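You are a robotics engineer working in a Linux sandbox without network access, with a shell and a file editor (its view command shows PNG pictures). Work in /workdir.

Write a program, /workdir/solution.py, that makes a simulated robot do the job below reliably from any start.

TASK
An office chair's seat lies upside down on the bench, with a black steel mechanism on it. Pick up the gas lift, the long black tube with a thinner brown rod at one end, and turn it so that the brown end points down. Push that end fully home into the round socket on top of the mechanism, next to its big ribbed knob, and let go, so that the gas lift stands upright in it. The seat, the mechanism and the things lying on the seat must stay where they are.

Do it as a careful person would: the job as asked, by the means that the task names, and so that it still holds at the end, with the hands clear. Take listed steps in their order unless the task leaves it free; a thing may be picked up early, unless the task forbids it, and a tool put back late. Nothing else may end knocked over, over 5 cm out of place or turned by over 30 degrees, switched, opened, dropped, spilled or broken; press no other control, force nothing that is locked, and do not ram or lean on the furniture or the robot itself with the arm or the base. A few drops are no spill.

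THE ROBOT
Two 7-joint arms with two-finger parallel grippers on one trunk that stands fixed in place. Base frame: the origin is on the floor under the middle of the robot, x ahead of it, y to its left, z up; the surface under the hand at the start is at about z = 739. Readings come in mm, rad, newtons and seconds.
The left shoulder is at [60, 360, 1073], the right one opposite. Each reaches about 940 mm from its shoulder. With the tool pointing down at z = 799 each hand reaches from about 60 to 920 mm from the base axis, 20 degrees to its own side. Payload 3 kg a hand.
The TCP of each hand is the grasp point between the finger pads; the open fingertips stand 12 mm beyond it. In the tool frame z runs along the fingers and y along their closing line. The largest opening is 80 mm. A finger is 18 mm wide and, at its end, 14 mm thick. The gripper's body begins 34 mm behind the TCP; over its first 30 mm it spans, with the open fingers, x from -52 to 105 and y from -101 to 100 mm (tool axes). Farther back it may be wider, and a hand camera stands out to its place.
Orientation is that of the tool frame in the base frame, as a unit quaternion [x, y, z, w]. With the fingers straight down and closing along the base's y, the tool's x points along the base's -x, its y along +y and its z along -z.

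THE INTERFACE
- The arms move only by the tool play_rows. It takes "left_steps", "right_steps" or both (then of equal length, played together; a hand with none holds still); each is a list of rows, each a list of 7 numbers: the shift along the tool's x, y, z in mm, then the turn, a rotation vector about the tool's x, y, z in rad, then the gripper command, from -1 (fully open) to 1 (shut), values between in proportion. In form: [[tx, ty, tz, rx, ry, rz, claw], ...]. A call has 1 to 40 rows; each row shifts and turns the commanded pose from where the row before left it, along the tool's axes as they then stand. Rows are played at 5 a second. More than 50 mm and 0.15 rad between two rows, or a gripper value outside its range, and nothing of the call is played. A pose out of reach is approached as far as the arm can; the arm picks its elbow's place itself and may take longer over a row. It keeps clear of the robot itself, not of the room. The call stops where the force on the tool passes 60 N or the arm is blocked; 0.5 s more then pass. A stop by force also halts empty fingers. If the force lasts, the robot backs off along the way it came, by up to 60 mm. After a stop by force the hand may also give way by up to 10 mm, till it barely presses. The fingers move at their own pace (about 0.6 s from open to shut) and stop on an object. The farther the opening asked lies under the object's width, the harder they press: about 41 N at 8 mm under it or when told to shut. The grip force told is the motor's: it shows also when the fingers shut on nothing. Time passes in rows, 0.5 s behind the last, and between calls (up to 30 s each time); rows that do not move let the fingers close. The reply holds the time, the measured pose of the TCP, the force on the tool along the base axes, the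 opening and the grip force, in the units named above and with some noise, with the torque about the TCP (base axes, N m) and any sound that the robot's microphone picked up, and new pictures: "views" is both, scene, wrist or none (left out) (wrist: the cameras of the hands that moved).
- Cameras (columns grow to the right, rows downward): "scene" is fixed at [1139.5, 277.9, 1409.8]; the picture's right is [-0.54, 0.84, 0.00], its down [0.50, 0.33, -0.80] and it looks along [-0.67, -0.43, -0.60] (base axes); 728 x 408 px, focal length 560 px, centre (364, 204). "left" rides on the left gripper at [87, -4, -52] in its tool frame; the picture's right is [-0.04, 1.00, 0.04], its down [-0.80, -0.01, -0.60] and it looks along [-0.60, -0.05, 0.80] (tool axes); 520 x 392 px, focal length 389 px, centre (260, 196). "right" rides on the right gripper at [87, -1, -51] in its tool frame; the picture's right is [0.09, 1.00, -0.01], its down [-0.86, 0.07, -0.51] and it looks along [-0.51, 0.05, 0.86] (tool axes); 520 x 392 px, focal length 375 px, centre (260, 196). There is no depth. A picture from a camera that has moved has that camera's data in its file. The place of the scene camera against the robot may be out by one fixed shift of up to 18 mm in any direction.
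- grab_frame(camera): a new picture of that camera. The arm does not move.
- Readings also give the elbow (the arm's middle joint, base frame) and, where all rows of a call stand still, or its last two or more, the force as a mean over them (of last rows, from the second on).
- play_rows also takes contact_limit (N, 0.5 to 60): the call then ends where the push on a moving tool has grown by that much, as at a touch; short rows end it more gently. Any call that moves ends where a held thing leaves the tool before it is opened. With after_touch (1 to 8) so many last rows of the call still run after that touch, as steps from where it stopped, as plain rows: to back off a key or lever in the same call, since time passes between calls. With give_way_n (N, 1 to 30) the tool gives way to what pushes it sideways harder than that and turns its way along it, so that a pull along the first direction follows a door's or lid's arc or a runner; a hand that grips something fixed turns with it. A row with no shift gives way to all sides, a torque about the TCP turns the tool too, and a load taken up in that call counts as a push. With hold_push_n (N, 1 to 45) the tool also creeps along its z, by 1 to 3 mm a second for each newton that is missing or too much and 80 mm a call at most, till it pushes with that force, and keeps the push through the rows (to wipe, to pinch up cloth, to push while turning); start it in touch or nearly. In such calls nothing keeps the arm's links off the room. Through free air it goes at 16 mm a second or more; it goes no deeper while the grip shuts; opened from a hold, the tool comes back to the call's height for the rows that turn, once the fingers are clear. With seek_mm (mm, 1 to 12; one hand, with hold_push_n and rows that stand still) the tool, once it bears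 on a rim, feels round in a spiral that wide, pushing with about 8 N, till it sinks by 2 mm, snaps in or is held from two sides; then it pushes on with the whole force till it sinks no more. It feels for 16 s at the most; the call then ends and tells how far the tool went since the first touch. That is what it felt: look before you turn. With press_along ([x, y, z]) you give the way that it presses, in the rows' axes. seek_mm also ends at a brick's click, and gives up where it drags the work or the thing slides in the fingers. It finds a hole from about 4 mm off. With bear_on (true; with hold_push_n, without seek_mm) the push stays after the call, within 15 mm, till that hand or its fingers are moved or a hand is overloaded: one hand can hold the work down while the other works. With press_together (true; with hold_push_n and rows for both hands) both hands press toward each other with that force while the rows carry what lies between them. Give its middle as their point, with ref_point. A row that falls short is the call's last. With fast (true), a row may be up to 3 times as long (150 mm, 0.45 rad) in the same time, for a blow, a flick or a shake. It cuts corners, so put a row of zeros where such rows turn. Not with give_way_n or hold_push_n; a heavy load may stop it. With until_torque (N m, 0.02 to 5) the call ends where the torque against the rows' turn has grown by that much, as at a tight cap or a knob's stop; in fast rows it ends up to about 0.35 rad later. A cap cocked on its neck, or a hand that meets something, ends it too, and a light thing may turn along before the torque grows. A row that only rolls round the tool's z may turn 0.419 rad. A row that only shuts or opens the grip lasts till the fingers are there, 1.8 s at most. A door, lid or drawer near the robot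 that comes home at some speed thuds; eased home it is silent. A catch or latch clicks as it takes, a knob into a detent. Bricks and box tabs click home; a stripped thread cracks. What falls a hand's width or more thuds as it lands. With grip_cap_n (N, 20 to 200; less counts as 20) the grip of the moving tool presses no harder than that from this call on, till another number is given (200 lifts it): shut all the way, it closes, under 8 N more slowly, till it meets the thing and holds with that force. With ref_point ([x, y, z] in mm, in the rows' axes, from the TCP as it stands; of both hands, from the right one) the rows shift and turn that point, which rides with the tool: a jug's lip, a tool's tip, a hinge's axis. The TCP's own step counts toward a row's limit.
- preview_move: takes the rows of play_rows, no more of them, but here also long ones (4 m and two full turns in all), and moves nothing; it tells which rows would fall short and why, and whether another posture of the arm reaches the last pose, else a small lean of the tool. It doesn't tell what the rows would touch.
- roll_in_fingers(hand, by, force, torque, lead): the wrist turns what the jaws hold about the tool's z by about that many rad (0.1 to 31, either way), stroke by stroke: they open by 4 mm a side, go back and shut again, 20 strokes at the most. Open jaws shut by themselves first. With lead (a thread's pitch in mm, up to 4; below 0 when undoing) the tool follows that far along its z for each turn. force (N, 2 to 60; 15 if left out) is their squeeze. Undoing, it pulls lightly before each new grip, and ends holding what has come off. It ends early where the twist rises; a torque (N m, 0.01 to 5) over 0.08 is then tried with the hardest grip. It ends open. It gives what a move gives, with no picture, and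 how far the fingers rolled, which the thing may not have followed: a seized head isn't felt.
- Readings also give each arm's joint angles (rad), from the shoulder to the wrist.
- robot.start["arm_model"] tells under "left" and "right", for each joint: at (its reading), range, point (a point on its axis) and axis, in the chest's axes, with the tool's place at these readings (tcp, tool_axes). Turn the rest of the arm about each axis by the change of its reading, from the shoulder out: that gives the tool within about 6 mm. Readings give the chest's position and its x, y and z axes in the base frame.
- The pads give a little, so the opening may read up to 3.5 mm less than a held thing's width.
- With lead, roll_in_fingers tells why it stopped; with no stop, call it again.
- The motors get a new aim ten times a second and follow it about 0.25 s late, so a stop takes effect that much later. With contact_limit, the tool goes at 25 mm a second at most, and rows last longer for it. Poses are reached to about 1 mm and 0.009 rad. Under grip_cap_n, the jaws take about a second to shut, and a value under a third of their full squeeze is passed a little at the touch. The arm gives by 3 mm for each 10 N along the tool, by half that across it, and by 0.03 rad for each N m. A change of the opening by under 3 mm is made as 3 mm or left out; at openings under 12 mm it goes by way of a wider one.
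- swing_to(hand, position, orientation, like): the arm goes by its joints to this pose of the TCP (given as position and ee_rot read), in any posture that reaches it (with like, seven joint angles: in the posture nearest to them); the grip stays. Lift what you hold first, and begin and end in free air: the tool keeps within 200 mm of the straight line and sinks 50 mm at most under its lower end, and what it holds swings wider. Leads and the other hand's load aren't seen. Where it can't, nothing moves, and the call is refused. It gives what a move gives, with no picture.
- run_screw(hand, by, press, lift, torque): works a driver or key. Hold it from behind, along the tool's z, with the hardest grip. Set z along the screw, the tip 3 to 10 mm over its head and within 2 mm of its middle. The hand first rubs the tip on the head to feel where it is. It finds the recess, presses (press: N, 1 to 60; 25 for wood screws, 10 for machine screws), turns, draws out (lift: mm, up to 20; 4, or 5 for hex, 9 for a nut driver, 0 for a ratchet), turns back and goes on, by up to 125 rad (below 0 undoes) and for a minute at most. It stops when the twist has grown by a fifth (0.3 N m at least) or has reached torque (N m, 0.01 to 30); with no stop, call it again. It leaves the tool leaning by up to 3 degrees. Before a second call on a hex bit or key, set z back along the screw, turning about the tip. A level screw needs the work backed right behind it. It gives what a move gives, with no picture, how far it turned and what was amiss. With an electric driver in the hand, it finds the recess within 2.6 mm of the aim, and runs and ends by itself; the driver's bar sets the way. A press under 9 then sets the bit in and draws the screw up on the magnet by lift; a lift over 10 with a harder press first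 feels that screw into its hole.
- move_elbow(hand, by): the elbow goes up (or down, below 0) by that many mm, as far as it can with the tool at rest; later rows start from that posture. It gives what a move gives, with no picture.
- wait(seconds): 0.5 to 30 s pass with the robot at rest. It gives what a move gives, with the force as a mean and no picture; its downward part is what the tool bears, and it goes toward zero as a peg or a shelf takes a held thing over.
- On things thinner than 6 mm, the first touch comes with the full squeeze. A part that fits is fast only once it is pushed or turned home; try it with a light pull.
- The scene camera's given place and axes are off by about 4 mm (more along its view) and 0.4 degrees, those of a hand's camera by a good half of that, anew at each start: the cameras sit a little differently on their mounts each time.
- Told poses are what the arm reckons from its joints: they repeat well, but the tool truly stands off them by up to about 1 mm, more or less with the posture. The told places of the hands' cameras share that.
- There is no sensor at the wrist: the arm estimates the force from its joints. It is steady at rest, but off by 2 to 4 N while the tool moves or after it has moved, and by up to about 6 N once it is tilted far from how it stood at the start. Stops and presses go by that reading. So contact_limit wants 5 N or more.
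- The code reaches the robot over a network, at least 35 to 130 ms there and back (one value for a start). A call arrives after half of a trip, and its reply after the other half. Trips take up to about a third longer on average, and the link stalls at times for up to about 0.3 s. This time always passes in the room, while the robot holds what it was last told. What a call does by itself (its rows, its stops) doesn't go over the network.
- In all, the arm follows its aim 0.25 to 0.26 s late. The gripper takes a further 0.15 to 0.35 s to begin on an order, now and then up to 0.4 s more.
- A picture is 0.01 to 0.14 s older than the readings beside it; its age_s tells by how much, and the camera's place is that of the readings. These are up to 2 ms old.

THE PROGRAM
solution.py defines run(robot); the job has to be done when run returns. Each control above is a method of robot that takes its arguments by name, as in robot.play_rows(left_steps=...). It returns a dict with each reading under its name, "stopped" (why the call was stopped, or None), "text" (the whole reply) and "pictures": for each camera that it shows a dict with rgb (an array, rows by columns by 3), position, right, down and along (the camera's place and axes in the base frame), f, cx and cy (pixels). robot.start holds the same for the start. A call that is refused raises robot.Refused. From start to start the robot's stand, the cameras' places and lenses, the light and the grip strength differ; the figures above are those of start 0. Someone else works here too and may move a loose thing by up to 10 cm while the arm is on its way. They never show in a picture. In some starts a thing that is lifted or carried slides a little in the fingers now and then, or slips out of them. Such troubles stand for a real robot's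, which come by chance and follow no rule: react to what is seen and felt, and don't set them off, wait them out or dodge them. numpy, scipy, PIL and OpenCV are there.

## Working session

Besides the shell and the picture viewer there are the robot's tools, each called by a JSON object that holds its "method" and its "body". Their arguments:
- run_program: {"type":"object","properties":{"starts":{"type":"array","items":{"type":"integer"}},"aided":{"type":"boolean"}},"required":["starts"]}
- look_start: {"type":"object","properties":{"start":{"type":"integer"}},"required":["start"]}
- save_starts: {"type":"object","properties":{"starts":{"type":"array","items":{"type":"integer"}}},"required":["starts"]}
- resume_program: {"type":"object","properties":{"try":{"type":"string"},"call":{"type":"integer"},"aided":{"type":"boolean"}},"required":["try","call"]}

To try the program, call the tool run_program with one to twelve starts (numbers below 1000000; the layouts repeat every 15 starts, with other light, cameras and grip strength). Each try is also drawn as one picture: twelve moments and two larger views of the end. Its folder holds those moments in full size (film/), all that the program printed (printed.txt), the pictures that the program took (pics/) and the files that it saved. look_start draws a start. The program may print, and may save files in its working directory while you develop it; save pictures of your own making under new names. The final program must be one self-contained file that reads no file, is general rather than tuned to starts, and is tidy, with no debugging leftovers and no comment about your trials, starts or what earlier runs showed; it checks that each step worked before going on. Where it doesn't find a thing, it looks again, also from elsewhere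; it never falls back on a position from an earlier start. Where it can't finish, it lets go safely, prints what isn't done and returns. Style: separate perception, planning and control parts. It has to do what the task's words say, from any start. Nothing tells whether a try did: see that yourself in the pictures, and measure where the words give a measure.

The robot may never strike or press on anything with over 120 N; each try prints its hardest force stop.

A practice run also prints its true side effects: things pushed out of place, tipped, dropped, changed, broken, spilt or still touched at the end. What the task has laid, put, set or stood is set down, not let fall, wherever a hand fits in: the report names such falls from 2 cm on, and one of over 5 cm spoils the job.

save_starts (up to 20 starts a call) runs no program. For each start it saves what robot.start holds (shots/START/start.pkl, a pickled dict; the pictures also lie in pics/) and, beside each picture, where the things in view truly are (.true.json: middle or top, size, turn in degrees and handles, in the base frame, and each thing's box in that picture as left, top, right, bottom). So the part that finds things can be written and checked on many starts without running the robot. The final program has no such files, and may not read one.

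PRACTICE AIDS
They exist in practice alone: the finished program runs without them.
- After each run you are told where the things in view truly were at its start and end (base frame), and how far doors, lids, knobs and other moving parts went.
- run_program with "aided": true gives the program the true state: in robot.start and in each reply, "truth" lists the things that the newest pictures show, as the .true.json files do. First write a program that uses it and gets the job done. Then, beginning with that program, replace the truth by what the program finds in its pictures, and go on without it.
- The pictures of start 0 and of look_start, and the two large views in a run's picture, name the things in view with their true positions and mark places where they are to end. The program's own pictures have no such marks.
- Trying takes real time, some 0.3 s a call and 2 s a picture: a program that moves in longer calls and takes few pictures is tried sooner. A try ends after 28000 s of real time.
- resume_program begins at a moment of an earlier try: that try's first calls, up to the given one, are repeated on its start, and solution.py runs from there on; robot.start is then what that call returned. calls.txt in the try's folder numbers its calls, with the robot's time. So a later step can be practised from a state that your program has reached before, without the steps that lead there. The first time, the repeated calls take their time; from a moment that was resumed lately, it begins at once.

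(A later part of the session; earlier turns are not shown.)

{"method": "run_program", "body": {"starts": [245,247,248,251,252,253,255,256,257,258,259,260]}}

```text
start 245: the program ran to its end; ended at 188 s after 120 calls; force stops 0; side effects: none; picture: runs/047_start245/film.png
truly, at the start (base frame, mm): tilt housing middle [692.0, 95.0, 868.0], turned to -0.0 degrees (shut 0.0, open 10.0); gas lift outer tube middle [731.0, -269.0, 1045.0], slid to -0.0 (shut 0.0, open 107.0); tilt tension knob middle [645.0, 101.0, 925.0], turned to 0.0 degrees (shut 0.0, open 720.0); seat height lever middle [708.0, -131.0, 884.0], turned to -0.0 degrees (shut 0.0, open 9.0); gas lift middle [731.0, -269.0, 851.0], turned -92.0 degrees; machine screw middle [586.0, 53.0, 846.0], turned -97.0 degrees; machine screw middle [697.0, 185.0, 840.0], turned 73.0 degrees; long cross-head screwdriver middle [568.0, -6.0, 849.0], turned -21.0 degrees; chair tilt mechanism middle [713.0, 93.0, 856.0], turned -97.0 degrees; chair seat middle [707.0, 93.0, 801.0], turned -97.0 degrees
truly, at the end (base frame, mm): tilt housing middle [688.0, 95.0, 868.0], turned to -0.0 degrees (shut 0.0, open 10.0); gas lift outer tube middle [735.0, 89.0, 1172.0], slid to -0.0 (shut 0.0, open 107.0); gas lift middle [735.0, 89.0, 979.0], turned -64.0 degrees; seat height lever middle [704.0, -131.0, 884.0], turned to -0.0 degrees (shut 0.0, open 9.0); tilt tension knob middle [641.0, 100.0, 925.0], turned to 0.0 degrees (shut 0.0, open 720.0); long cross-head screwdriver middle [567.0, -6.0, 848.0], turned -20.0 degrees; chair tilt mechanism middle [709.0, 92.0, 856.0], turned -97.0 degrees; machine screw middle [697.0, 185.0, 840.0], turned 73.0 degrees; chair seat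 middle [707.0, 93.0, 801.0], turned -97.0 degrees
truly, parts that move: tilt housing turns from 0 (shut) to 10 (open) degrees: -0 at the start, -0 to -0 on the way, -0 at the end; gas lift outer tube slides from 0 (shut) to 107 (open) mm: -0 at the start, -0 to -0 on the way, -0 at the end; tilt tension knob turns from 0 (shut) to 720 (open) degrees: 0 at the start, 0 to 0 on the way, 0 at the end; seat height lever turns from 0 (shut) to 9 (open) degrees: -0 at the start, -0 to -0 on the way, -0 at the end
Setback: the gas lift did not come up with the fingers.
Done: the gas lift stands in the socket, pushed home.

start 247: the program ran to its end; ended at 172 s after 119 calls; force stops 0; side effects: none; picture: runs/047_start247/film.png
truly, at the start (base frame, mm): tilt housing middle [673.0, 187.0, 866.0], turned to -0.0 degrees (shut 0.0, open 10.0); tilt tension knob middle [625.0, 186.0, 923.0], turned to 0.0 degrees (shut 0.0, open 720.0); gas lift outer tube middle [762.0, -163.0, 1043.0], slid to -0.0 (shut 0.0, open 107.0); machine screw middle [574.0, 129.0, 844.0], turned -88.0 degrees; machine screw middle [663.0, 277.0, 838.0], turned 82.0 degrees; chair tilt mechanism middle [694.0, 188.0, 854.0], turned -88.0 degrees; long cross-head screwdriver middle [565.0, 67.0, 846.0], turned -12.0 degrees; seat height lever middle [723.0, -34.0, 881.0], turned to -0.0 degrees (shut 0.0, open 9.0); chair seat middle [688.0, 187.0, 799.0], turned -88.0 degrees; gas lift middle [762.0, -163.0, 849.0], turned -88.0 degrees; oil can middle [587.0, -340.0, 852.0], turned 95.0 degrees
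truly, at the end (base frame, mm): tilt housing middle [669.0, 187.0, 866.0], turned to -0.0 degrees (shut 0.0, open 10.0); gas lift outer tube middle [716.0, 188.0, 1171.0], slid to -0.0 (shut 0.0, open 107.0); gas lift middle [716.0, 188.0, 977.0], turned -60.0 degrees; seat height lever middle [721.0, -34.0, 881.0], turned to -0.0 degrees (shut 0.0, open 9.0); tilt tension knob middle [622.0, 185.0, 923.0], turned to 0.0 degrees (shut 0.0, open 720.0); long cross-head screwdriver middle [565.0, 67.0, 846.0], turned -12.0 degrees; machine screw middle [574.0, 129.0, 844.0], turned -88.0 degrees; chair tilt mechanism middle [691.0, 187.0, 854.0], turned -88.0 degrees; machine screw middle [663.0, 277.0, 838.0], turned 82.0 degrees; chair seat middle [688.0, 187.0, 799.0], turned -88.0 degrees
truly, parts that move: tilt housing turns from 0 (shut) to 10 (open) degrees: -0 at the start, -0 to -0 on the way, -0 at the end; tilt tension knob turns from 0 (shut) to 720 (open) degrees: 0 at the start, 0 to 0 on the way, 0 at the end; gas lift outer tube slides from 0 (shut) to 107 (open) mm: -0 at the start, -0 to -0 on the way, -0 at the end; seat height lever turns from 0 (shut) to 9 (open) degrees: -0 at the start, -0 to -0 on the way, -0 at the end
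Setback: the gas lift did not come up with the fingers.
Done: the gas lift stands in the socket, pushed home.

start 248: the program ran to its end; ended at 173 s after 136 calls; force stops 0; side effects: none; picture: runs/047_start248/film.png
truly, at the start (base frame, mm): tilt housing middle [724.0, 52.0, 859.0], turned to -0.0 degrees (shut 0.0, open 10.0); gas lift outer tube middle [766.0, -297.0, 1036.0], slid to -0.0 (shut 0.0, open 107.0); tilt tension knob middle [677.0, 56.0, 916.0], turned to 0.0 degrees (shut 0.0, open 720.0); machine screw middle [619.0, 6.0, 837.0], turned -95.0 degrees; seat height lever middle [748.0, -173.0, 875.0], turned to -0.0 degrees (shut 0.0, open 9.0); kitchen roll middle [536.0, -429.0, 869.0], turned -85.0 degrees; gas lift middle [766.0, -297.0, 842.0], turned -99.0 degrees; machine screw middle [725.0, 141.0, 831.0], turned 75.0 degrees; long cross-head screwdriver middle [604.0, -54.0, 840.0], turned -19.0 degrees; chair tilt mechanism middle [745.0, 50.0, 847.0], turned -95.0 degrees; chair seat middle [739.0, 50.0, 793.0], turned -95.0 degrees
truly, at the end (base frame, mm): tilt housing middle [724.0, 52.0, 859.0], turned to -0.0 degrees (shut 0.0, open 10.0); gas lift outer tube middle [770.0, 48.0, 1163.0], slid to -0.0 (shut 0.0, open 107.0); gas lift middle [770.0, 48.0, 970.0], turned -68.0 degrees; seat height lever middle [748.0, -173.0, 875.0], turned to -0.0 degrees (shut 0.0, open 9.0); tilt tension knob middle [677.0, 56.0, 916.0], turned to 0.0 degrees (shut 0.0, open 720.0); long cross-head screwdriver middle [604.0, -54.0, 840.0], turned -19.0 degrees; machine screw middle [619.0, 6.0, 837.0], turned -95.0 degrees; chair tilt mechanism middle [745.0, 50.0, 847.0], turned -95.0 degrees; machine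 screw middle [725.0, 141.0, 831.0], turned 75.0 degrees; chair seat middle [739.0, 50.0, 793.0], turned -95.0 degrees; kitchen roll middle [536.0, -429.0, 869.0], turned -85.0 degrees
truly, parts that move: tilt housing turns from 0 (shut) to 10 (open) degrees: -0 at the start, -0 to -0 on the way, -0 at the end; gas lift outer tube slides from 0 (shut) to 107 (open) mm: -0 at the start, -0 to -0 on the way, -0 at the end; tilt tension knob turns from 0 (shut) to 720 (open) degrees: 0 at the start, 0 to 0 on the way, 0 at the end; seat height lever turns from 0 (shut) to 9 (open) degrees: -0 at the start, -0 to -0 on the way, -0 at the end
Done: the gas lift stands in the socket, pushed home.

start 251: the program ran to its end; ended at 252 s after 185 calls; force stops 0; side effects: none; picture: runs/047_start251/film.png
truly, at the start (base frame, mm): tilt housing middle [677.0, 254.0, 855.0], turned to -0.0 degrees (shut 0.0, open 10.0); gas lift outer tube middle [782.0, -104.0, 1033.0], slid to -0.0 (shut 0.0, open 107.0); tilt tension knob middle [630.0, 249.0, 912.0], turned to 0.0 degrees (shut 0.0, open 720.0); machine screw middle [582.0, 189.0, 833.0], turned -84.0 degrees; machine screw middle [661.0, 343.0, 828.0], turned 86.0 degrees; seat height lever middle [743.0, 36.0, 871.0], turned to -0.0 degrees (shut 0.0, open 9.0); gas lift middle [782.0, -104.0, 838.0], turned -80.0 degrees; chair tilt mechanism middle [698.0, 256.0, 844.0], turned -84.0 degrees; long cross-head screwdriver middle [578.0, 127.0, 836.0], turned -8.0 degrees; chair seat middle [692.0, 255.0, 788.0], turned -84.0 degrees; oil can middle [597.0, -267.0, 842.0], turned -144.0 degrees
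truly, at the end (base frame, mm): tilt housing middle [675.0, 253.0, 855.0], turned to -0.0 degrees (shut 0.0, open 10.0); gas lift outer tube middle [722.0, 258.0, 1161.0], slid to -0.0 (shut 0.0, open 107.0); gas lift middle [722.0, 258.0, 966.0], turned -26.0 degrees; tilt tension knob middle [628.0, 248.0, 912.0], turned to 0.0 degrees (shut 0.0, open 720.0); chair tilt mechanism middle [696.0, 255.0, 844.0], turned -84.0 degrees; machine screw middle [582.0, 189.0, 833.0], turned -84.0 degrees; long cross-head screwdriver middle [578.0, 127.0, 836.0], turned -8.0 degrees; seat height lever middle [741.0, 36.0, 871.0], turned to -0.0 degrees (shut 0.0, open 9.0); chair seat middle [692.0, 255.0, 788.0], turned -84.0 degrees
truly, parts that move: tilt housing turns from 0 (shut) to 10 (open) degrees: -0 at the start, -0 to -0 on the way, -0 at the end; gas lift outer tube slides from 0 (shut) to 107 (open) mm: -0 at the start, -0 to -0 on the way, -0 at the end; tilt tension knob turns from 0 (shut) to 720 (open) degrees: 0 at the start, 0 to 0 on the way, 0 at the end; seat height lever turns from 0 (shut) to 9 (open) degrees: -0 at the start, -0 to -0 on the way, -0 at the end
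Setback: the gas lift is no longer where it was seen.
Setback: the gas lift is no longer where it was seen.
Done: the gas lift stands in the socket, pushed home.

start 252: the program ran to its end; ended at 117 s after 84 calls; force stops 0; side effects: none; picture: runs/047_start252/film.png
truly, at the start (base frame, mm): tilt housing middle [697.0, 194.0, 836.0], turned to -0.0 degrees (shut 0.0, open 10.0); tilt tension knob middle [650.0, 191.0, 892.0], turned to 0.0 degrees (shut 0.0, open 720.0); machine screw middle [602.0, 135.0, 815.0], turned -86.0 degrees; machine screw middle [685.0, 282.0, 809.0], turned 83.0 degrees; seat height lever middle [752.0, -21.0, 851.0], turned to -0.0 degrees (shut 0.0, open 9.0); long cross-head screwdriver middle [595.0, 74.0, 817.0], turned -10.0 degrees; gas lift outer tube middle [508.0, -169.0, 751.0], slid to -0.0 (shut 0.0, open 105.0); chair tilt mechanism middle [717.0, 196.0, 825.0], turned -86.0 degrees; chair seat middle [712.0, 195.0, 771.0], turned -86.0 degrees; gas lift middle [698.0, -157.0, 751.0], turned -86.0 degrees
truly, at the end (base frame, mm): tilt housing middle [697.0, 194.0, 836.0], turned to -0.0 degrees (shut 0.0, open 10.0); gas lift outer tube middle [743.0, 197.0, 1135.0], slid to -0.0 (shut 0.0, open 105.0); gas lift middle [743.0, 197.0, 945.0], turned -172.0 degrees; seat height lever middle [752.0, -21.0, 851.0], turned to -0.0 degrees (shut 0.0, open 9.0); tilt tension knob middle [650.0, 191.0, 892.0], turned to 0.0 degrees (shut 0.0, open 720.0); long cross-head screwdriver middle [595.0, 74.0, 817.0], turned -10.0 degrees; machine screw middle [602.0, 135.0, 815.0], turned -86.0 degrees; chair tilt mechanism middle [717.0, 196.0, 825.0], turned -86.0 degrees; machine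 screw middle [685.0, 282.0, 809.0], turned 83.0 degrees; chair seat middle [712.0, 195.0, 771.0], turned -86.0 degrees
truly, parts that move: tilt housing turns from 0 (shut) to 10 (open) degrees: -0 at the start, -0 to -0 on the way, -0 at the end; tilt tension knob turns from 0 (shut) to 720 (open) degrees: 0 at the start, 0 to 0 on the way, 0 at the end; seat height lever turns from 0 (shut) to 9 (open) degrees: -0 at the start, -0 to -0 on the way, -0 at the end; gas lift outer tube slides from 0 (shut) to 105 (open) mm: -0 at the start, -0 to -0 on the way, -0 at the end; castor wheel turns from 0 (shut) to 360 (open) degrees: 0 at the start, 0 to 0 on the way, 0 at the end
Done: the gas lift stands in the socket, pushed home.

start 253: the program ran to its end; ended at 126 s after 90 calls; force stops 0; side effects: none; picture: runs/047_start253/film.png
truly, at the start (base frame, mm): tilt housing middle [733.0, 73.0, 836.0], turned to -0.0 degrees (shut 0.0, open 10.0); tilt tension knob middle [687.0, 76.0, 891.0], turned to 0.0 degrees (shut 0.0, open 720.0); seat height lever middle [761.0, -146.0, 851.0], turned to -0.0 degrees (shut 0.0, open 9.0); gas lift middle [690.0, -273.0, 752.0], turned -94.0 degrees; gas lift outer tube middle [502.0, -261.0, 752.0], slid to -0.0 (shut 0.0, open 104.0); machine screw middle [732.0, 161.0, 809.0], turned 76.0 degrees; long cross-head screwdriver middle [617.0, -33.0, 816.0], turned -18.0 degrees; machine screw middle [631.0, 26.0, 814.0], turned -94.0 degrees; chair tilt mechanism middle [753.0, 72.0, 824.0], turned -94.0 degrees; chair seat middle [747.0, 71.0, 771.0], turned -94.0 degrees
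truly, at the end (base frame, mm): tilt housing middle [733.0, 73.0, 836.0], turned to -0.0 degrees (shut 0.0, open 10.0); gas lift outer tube middle [778.0, 71.0, 1133.0], slid to -0.0 (shut 0.0, open 104.0); gas lift middle [778.0, 71.0, 944.0], turned 180.0 degrees; seat height lever middle [761.0, -146.0, 851.0], turned to -0.0 degrees (shut 0.0, open 9.0); tilt tension knob middle [687.0, 76.0, 891.0], turned to 0.0 degrees (shut 0.0, open 720.0); long cross-head screwdriver middle [617.0, -33.0, 816.0], turned -19.0 degrees; machine screw middle [632.0, 26.0, 814.0], turned -94.0 degrees; chair tilt mechanism middle [753.0, 72.0, 824.0], turned -93.0 degrees; machine screw middle [732.0, 161.0, 809.0], turned 76.0 degrees; chair seat middle [747.0, 71.0, 771.0], turned -94.0 degrees
truly, parts that move: tilt housing turns from 0 (shut) to 10 (open) degrees: -0 at the start, -0 to -0 on the way, -0 at the end; tilt tension knob turns from 0 (shut) to 720 (open) degrees: 0 at the start, 0 to 0 on the way, 0 at the end; seat height lever turns from 0 (shut) to 9 (open) degrees: -0 at the start, -0 to -0 on the way, -0 at the end; gas lift outer tube slides from 0 (shut) to 104 (open) mm: -0 at the start, -0 to -0 on the way, -0 at the end; castor wheel turns from 0 (shut) to 360 (open) degrees: 0 at the start, 0 to 0 on the way, 0 at the end
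Done: the gas lift stands in the socket, pushed home.

start 255: the program ran to its end; ended at 117 s after 73 calls; force stops 0; side effects: none; picture: runs/047_start255/film.png
truly, at the start (base frame, mm): tilt housing middle [739.0, 71.0, 852.0], turned to -0.0 degrees (shut 0.0, open 10.0); gas lift outer tube middle [777.0, -291.0, 1028.0], slid to -0.0 (shut 0.0, open 106.0); tilt tension knob middle [693.0, 76.0, 908.0], turned to 0.0 degrees (shut 0.0, open 720.0); machine screw middle [744.0, 160.0, 824.0], turned 73.0 degrees; machine screw middle [634.0, 29.0, 830.0], turned -97.0 degrees; seat height lever middle [755.0, -154.0, 867.0], turned to -0.0 degrees (shut 0.0, open 9.0); chair tilt mechanism middle [760.0, 68.0, 840.0], turned -97.0 degrees; long cross-head screwdriver middle [616.0, -30.0, 832.0], turned -21.0 degrees; gas lift middle [777.0, -291.0, 835.0], turned -98.0 degrees; chair seat middle [754.0, 68.0, 785.0], turned -97.0 degrees; oil can middle [588.0, -421.0, 838.0], turned 106.0 degrees
truly, at the end (base frame, mm): tilt housing middle [737.0, 70.0, 852.0], turned to -0.0 degrees (shut 0.0, open 10.0); gas lift outer tube middle [783.0, 65.0, 1154.0], slid to -0.0 (shut 0.0, open 106.0); gas lift middle [783.0, 65.0, 962.0], turned -73.0 degrees; seat height lever middle [752.0, -154.0, 867.0], turned to -0.0 degrees (shut 0.0, open 9.0); tilt tension knob middle [691.0, 76.0, 908.0], turned to 0.0 degrees (shut 0.0, open 720.0); long cross-head screwdriver middle [615.0, -30.0, 832.0], turned -20.0 degrees; machine screw middle [634.0, 29.0, 830.0], turned -97.0 degrees; chair tilt mechanism middle [758.0, 68.0, 840.0], turned -97.0 degrees; machine screw middle [744.0, 160.0, 824.0], turned 73.0 degrees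; chair seat middle [754.0, 68.0, 785.0], turned -97.0 degrees
truly, parts that move: tilt housing turns from 0 (shut) to 10 (open) degrees: -0 at the start, -0 to -0 on the way, -0 at the end; gas lift outer tube slides from 0 (shut) to 106 (open) mm: -0 at the start, -0 to -0 on the way, -0 at the end; tilt tension knob turns from 0 (shut) to 720 (open) degrees: 0 at the start, 0 to 0 on the way, 0 at the end; seat height lever turns from 0 (shut) to 9 (open) degrees: -0 at the start, -0 to -0 on the way, -0 at the end
Done: the gas lift stands in the socket, pushed home.

start 256: the program ran to its end; ended at 426 s after 333 calls; force stops 0; side effects: none; picture: runs/047_start256/film.png
truly, at the start (base frame, mm): tilt housing middle [742.0, 202.0, 778.0], turned to -0.0 degrees (shut 0.0, open 10.0); tilt tension knob middle [700.0, 202.0, 830.0], turned to 0.0 degrees (shut 0.0, open 720.0); machine screw middle [652.0, 152.0, 759.0], turned -90.0 degrees; machine screw middle [736.0, 283.0, 753.0], turned 80.0 degrees; chair tilt mechanism middle [761.0, 202.0, 768.0], turned -90.0 degrees; long cross-head screwdriver middle [642.0, 97.0, 761.0], turned -14.0 degrees; gas lift outer tube middle [553.0, -125.0, 700.0], slid to -0.0 (shut 0.0, open 97.0); chair seat middle [756.0, 202.0, 718.0], turned -90.0 degrees; seat height lever middle [782.0, 1.0, 793.0], turned to -0.0 degrees (shut 0.0, open 9.0); gas lift middle [727.0, -108.0, 700.0], turned -84.0 degrees
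truly, at the end (base frame, mm): tilt housing middle [742.0, 203.0, 778.0], turned to -0.0 degrees (shut 0.0, open 10.0); gas lift outer tube middle [785.0, 203.0, 1054.0], slid to -0.0 (shut 0.0, open 97.0); gas lift middle [785.0, 203.0, 879.0], turned -77.0 degrees; tilt tension knob middle [700.0, 202.0, 830.0], turned to 0.0 degrees (shut 0.0, open 720.0); seat height lever middle [782.0, 2.0, 793.0], turned to -0.0 degrees (shut 0.0, open 9.0); long cross-head screwdriver middle [641.0, 98.0, 760.0], turned -14.0 degrees; machine screw middle [652.0, 153.0, 759.0], turned -90.0 degrees; chair tilt mechanism middle [762.0, 203.0, 768.0], turned -90.0 degrees; chair seat middle [756.0, 202.0, 718.0], turned -90.0 degrees; machine screw middle [736.0, 284.0, 753.0], turned 80.0 degrees
truly, parts that move: tilt housing turns from 0 (shut) to 10 (open) degrees: -0 at the start, -0 to -0 on the way, -0 at the end; tilt tension knob turns from 0 (shut) to 720 (open) degrees: 0 at the start, 0 to 0 on the way, 0 at the end; gas lift outer tube slides from 0 (shut) to 97 (open) mm: -0 at the start, -0 to -0 on the way, -0 at the end; seat height lever turns from 0 (shut) to 9 (open) degrees: -0 at the start, -0 to -0 on the way, -0 at the end; castor wheel turns from 0 (shut) to 360 (open) degrees: 0 at the start, 0 to 0 on the way, 0 at the end; castor wheel turns from 0 (shut) to 360 (open) degrees: 0 at the start, 0 to 0 on the way, 0 at the end
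Setback: the gas lift slipped out of the fingers.
Setback: the fingers met something on their way round the tube.
Setback: the gas lift slipped out of the fingers.
Setback: the fingers met something on their way round the tube.
Done: the gas lift stands in the socket, pushed home.

start 257: the program ran to its end; ended at 269 s after 190 calls; force stops 0; side effects: none; picture: runs/047_start257/film.png
truly, at the start (base frame, mm): tilt housing middle [757.0, 146.0, 758.0], turned to -0.0 degrees (shut 0.0, open 10.0); tilt tension knob middle [716.0, 146.0, 808.0], turned to 0.0 degrees (shut 0.0, open 720.0); machine screw middle [753.0, 224.0, 734.0], turned 79.0 degrees; seat height lever middle [791.0, -50.0, 772.0], turned to -0.0 degrees (shut 0.0, open 9.0); gas lift outer tube middle [566.0, -151.0, 683.0], slid to -0.0 (shut 0.0, open 93.0); gas lift middle [735.0, -163.0, 683.0], turned -94.0 degrees; chair tilt mechanism middle [776.0, 145.0, 748.0], turned -91.0 degrees; long cross-head screwdriver middle [658.0, 46.0, 741.0], turned -15.0 degrees; chair seat middle [771.0, 145.0, 700.0], turned -91.0 degrees; short cross-head screwdriver middle [672.0, 661.0, 673.0], turned -91.0 degrees; sponge middle [827.0, -390.0, 674.0]; scrubbing brush middle [755.0, -515.0, 702.0], turned -88.0 degrees
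truly, at the end (base frame, mm): tilt housing middle [759.0, 146.0, 758.0], turned to -0.0 degrees (shut 0.0, open 10.0); gas lift outer tube middle [800.0, 145.0, 1025.0], slid to -0.0 (shut 0.0, open 93.0); gas lift middle [800.0, 145.0, 855.0], turned 164.0 degrees; seat height lever middle [792.0, -50.0, 772.0], turned to -0.0 degrees (shut 0.0, open 9.0); tilt tension knob middle [718.0, 147.0, 808.0], turned to 0.0 degrees (shut 0.0, open 720.0); long cross-head screwdriver middle [658.0, 46.0, 741.0], turned -15.0 degrees; machine screw middle [669.0, 99.0, 739.0], turned -91.0 degrees; chair tilt mechanism middle [778.0, 145.0, 748.0], turned -91.0 degrees; chair seat middle [771.0, 145.0, 700.0], turned -91.0 degrees; machine screw middle [753.0, 224.0, 734.0], turned 79.0 degrees; left-hand loop armrest middle [864.0, 606.0, 713.0], turned 111.0 degrees
truly, parts that move: tilt housing turns from 0 (shut) to 10 (open) degrees: -0 at the start, -0 to -0 on the way, -0 at the end; tilt tension knob turns from 0 (shut) to 720 (open) degrees: 0 at the start, 0 to 0 on the way, 0 at the end; seat height lever turns from 0 (shut) to 9 (open) degrees: -0 at the start, -0 to -0 on the way, -0 at the end; gas lift outer tube slides from 0 (shut) to 93 (open) mm: -0 at the start, -0 to -0 on the way, -0 at the end; castor wheel turns from 0 (shut) to 360 (open) degrees: 0 at the start, 0 to 0 on the way, 0 at the end; castor wheel turns from 0 (shut) to 360 (open) degrees: 0 at the start, 0 to 0 on the way, 0 at the end; castor wheel turns from 0 (shut) to 360 (open) degrees: 0 at the start, 0 to 0 on the way, 0 at the end
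Setback: the gas lift slipped out of the fingers.
Setback: the fingers met something on their way round the tube.
Done: the gas lift stands in the socket, pushed home.

start 258: the program ran to its end; ended at 115 s after 72 calls; force stops 0; side effects: none; picture: runs/047_start258/film.png
truly, at the start (base frame, mm): tilt housing middle [730.0, 104.0, 867.0], turned to -0.0 degrees (shut 0.0, open 10.0); gas lift outer tube middle [759.0, -257.0, 1045.0], slid to -0.0 (shut 0.0, open 107.0); lid middle [747.0, -433.0, 979.0], turned 3.0 degrees; gas lift middle [759.0, -257.0, 850.0], turned -95.0 degrees; seat height lever middle [751.0, -123.0, 883.0], turned to -0.0 degrees (shut 0.0, open 9.0); oil can middle [547.0, -406.0, 853.0], turned 104.0 degrees; tilt tension knob middle [683.0, 108.0, 924.0], turned to 0.0 degrees (shut 0.0, open 720.0); water bottle middle [747.0, -433.0, 868.0], turned 3.0 degrees; long cross-head screwdriver middle [607.0, -1.0, 847.0], turned -20.0 degrees; machine screw middle [624.0, 59.0, 845.0], turned -96.0 degrees; machine screw middle [733.0, 194.0, 839.0], turned 74.0 degrees; chair tilt mechanism middle [751.0, 101.0, 855.0], turned -96.0 degrees; chair seat middle [745.0, 101.0, 800.0], turned -96.0 degrees
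truly, at the end (base frame, mm): tilt housing middle [730.0, 104.0, 867.0], turned to -0.0 degrees (shut 0.0, open 10.0); gas lift outer tube middle [777.0, 99.0, 1173.0], slid to -0.0 (shut 0.0, open 107.0); gas lift middle [777.0, 99.0, 978.0], turned -71.0 degrees; seat height lever middle [751.0, -123.0, 883.0], turned to -0.0 degrees (shut 0.0, open 9.0); tilt tension knob middle [683.0, 108.0, 924.0], turned to 0.0 degrees (shut 0.0, open 720.0); long cross-head screwdriver middle [607.0, -1.0, 847.0], turned -20.0 degrees; chair tilt mechanism middle [751.0, 101.0, 855.0], turned -96.0 degrees; machine screw middle [624.0, 59.0, 845.0], turned -96.0 degrees; machine screw middle [733.0, 194.0, 839.0], turned 74.0 degrees; chair seat middle [745.0, 101.0, 800.0], turned -96.0 degrees; lid middle [747.0, -433.0, 979.0], turned 3.0 degrees
truly, parts that move: tilt housing turns from 0 (shut) to 10 (open) degrees: -0 at the start, -0 to -0 on the way, -0 at the end; gas lift outer tube slides from 0 (shut) to 107 (open) mm: -0 at the start, -0 to -0 on the way, -0 at the end; seat height lever turns from 0 (shut) to 9 (open) degrees: -0 at the start, -0 to -0 on the way, -0 at the end; tilt tension knob turns from 0 (shut) to 720 (open) degrees: 0 at the start, 0 to 0 on the way, 0 at the end
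Done: the gas lift stands in the socket, pushed home.

start 259: the program ran to its end; ended at 201 s after 133 calls; force stops 0; side effects: none; picture: runs/047_start259/film.png
truly, at the start (base frame, mm): tilt housing middle [817.0, 191.0, 740.0], turned to -0.0 degrees (shut 0.0, open 10.0); gas lift outer tube middle [660.0, -114.0, 665.0], slid to -0.0 (shut 0.0, open 93.0); tilt tension knob middle [776.0, 187.0, 789.0], turned to 0.0 degrees (shut 0.0, open 720.0); machine screw middle [733.0, 136.0, 721.0], turned -85.0 degrees; machine screw middle [805.0, 268.0, 716.0], turned 84.0 degrees; gas lift middle [828.0, -110.0, 665.0], turned -89.0 degrees; long cross-head screwdriver middle [728.0, 82.0, 723.0], turned -10.0 degrees; chair tilt mechanism middle [835.0, 192.0, 730.0], turned -85.0 degrees; seat height lever middle [869.0, 1.0, 753.0], turned to -0.0 degrees (shut 0.0, open 9.0); chair seat middle [830.0, 191.0, 682.0], turned -85.0 degrees
truly, at the end (base frame, mm): tilt housing middle [816.0, 190.0, 740.0], turned to -0.0 degrees (shut 0.0, open 10.0); gas lift outer tube middle [857.0, 194.0, 1005.0], slid to -0.0 (shut 0.0, open 93.0); gas lift middle [857.0, 194.0, 836.0], turned -138.0 degrees; tilt tension knob middle [775.0, 187.0, 789.0], turned to 0.0 degrees (shut 0.0, open 720.0); seat height lever middle [869.0, 0.0, 753.0], turned to -0.0 degrees (shut 0.0, open 9.0); chair tilt mechanism middle [835.0, 192.0, 730.0], turned -85.0 degrees; long cross-head screwdriver middle [728.0, 82.0, 722.0], turned -9.0 degrees; machine screw middle [733.0, 136.0, 721.0], turned -85.0 degrees; chair seat middle [830.0, 191.0, 682.0], turned -85.0 degrees; left-hand loop armrest middle [877.0, 657.0, 695.0], turned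 117.0 degrees
truly, parts that move: tilt housing turns from 0 (shut) to 10 (open) degrees: -0 at the start, -0 to -0 on the way, -0 at the end; gas lift outer tube slides from 0 (shut) to 93 (open) mm: -0 at the start, -0 to -0 on the way, -0 at the end; tilt tension knob turns from 0 (shut) to 720 (open) degrees: 0 at the start, 0 to 0 on the way, 0 at the end; seat height lever turns from 0 (shut) to 9 (open) degrees: -0 at the start, -0 to -0 on the way, -0 at the end; castor wheel turns from 0 (shut) to 360 (open) degrees: 0 at the start, 0 to 0 on the way, 0 at the end
Done: the gas lift stands in the socket, pushed home.

start 260: the program ran to its end; ended at 282 s after 200 calls; force stops 0; side effects: none; picture: runs/047_start260/film.png
truly, at the start (base frame, mm): tilt housing middle [692.0, 95.0, 868.0], turned to -0.0 degrees (shut 0.0, open 10.0); gas lift outer tube middle [731.0, -269.0, 1045.0], slid to -0.0 (shut 0.0, open 107.0); kitchen roll middle [563.0, -346.0, 878.0], turned -10.0 degrees; tilt tension knob middle [645.0, 101.0, 925.0], turned to 0.0 degrees (shut 0.0, open 720.0); gas lift middle [731.0, -269.0, 851.0], turned -92.0 degrees; seat height lever middle [708.0, -131.0, 884.0], turned to -0.0 degrees (shut 0.0, open 9.0); machine screw middle [697.0, 185.0, 840.0], turned 73.0 degrees; chair tilt mechanism middle [713.0, 93.0, 856.0], turned -97.0 degrees; long cross-head screwdriver middle [568.0, -6.0, 849.0], turned -21.0 degrees; chair seat middle [707.0, 93.0, 801.0], turned -97.0 degrees; sponge middle [636.0, -516.0, 772.0]
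truly, at the end (base frame, mm): tilt housing middle [692.0, 95.0, 868.0], turned to -0.0 degrees (shut 0.0, open 10.0); gas lift outer tube middle [739.0, 90.0, 1172.0], slid to -0.0 (shut 0.0, open 107.0); gas lift middle [739.0, 90.0, 979.0], turned -45.0 degrees; seat height lever middle [708.0, -131.0, 884.0], turned to -0.0 degrees (shut 0.0, open 9.0); tilt tension knob middle [645.0, 101.0, 925.0], turned to 0.0 degrees (shut 0.0, open 720.0); long cross-head screwdriver middle [568.0, -6.0, 849.0], turned -21.0 degrees; chair tilt mechanism middle [713.0, 93.0, 856.0], turned -97.0 degrees; machine screw middle [697.0, 185.0, 840.0], turned 73.0 degrees; chair seat middle [707.0, 93.0, 801.0], turned -97.0 degrees; kitchen roll middle [563.0, -346.0, 878.0], turned -10.0 degrees
truly, parts that move: tilt housing turns from 0 (shut) to 10 (open) degrees: -0 at the start, -0 to -0 on the way, -0 at the end; gas lift outer tube slides from 0 (shut) to 107 (open) mm: -0 at the start, -0 to -0 on the way, -0 at the end; tilt tension knob turns from 0 (shut) to 720 (open) degrees: 0 at the start, 0 to 0 on the way, 0 at the end; seat height lever turns from 0 (shut) to 9 (open) degrees: -0 at the start, -0 to -0 on the way, -0 at the end; castor wheel turns from 0 (shut) to 360 (open) degrees: 0 at the start, 0 to 0 on the way, 0 at the end
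Setback: the gas lift slipped out of the fingers.
Setback: the gas lift slipped out of the fingers.
Done: the gas lift stands in the socket, pushed home.
```

```bash
cd /workdir && cat mk.sh && ls src dev runs | tail -80 && wc -l src/*
```

```text
#!/bin/sh
cd /workdir; cat src/*.py "$@" > solution.py; python -m py_compile solution.py && wc -l solution.py
037_start137
037_start139
037_start147
038_start121
038_start124
038_start126
038_start139
039_start139
040_start141
040_start145
040_start146
040_start148
040_start151
040_start152
040_start154
040_start156
040_start160
040_start161
040_start162
040_start163
041_start139
041_start145
041_start162
042_start139
043_start210
043_start211
043_start212
043_start213
043_start214
043_start215
043_start217
043_start218
043_start219
043_start220
043_start221
044_start222
044_start223
044_start224
044_start226
044_start227
044_start229
044_start230
044_start233
044_start235
044_start236
044_start237
044_start238
045_start211
045_start229
046_start240
046_start241
046_start242
046_start243
046_start244
046_start245
046_start246
046_start247
046_start248
046_start249
046_start250
046_start254
047_start245
047_start247
047_start248
047_start251
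047_start252
047_start253
047_start255
047_start256
047_start257
047_start258
047_start259
047_start260

src:
a_head.py
b_perception.py
c_planning.py
d_control.py
e_job.py
  142 src/a_head.py
  460 src/b_perception.py
  188 src/c_planning.py
  156 src/d_control.py
  369 src/e_job.py
 1315 total
```

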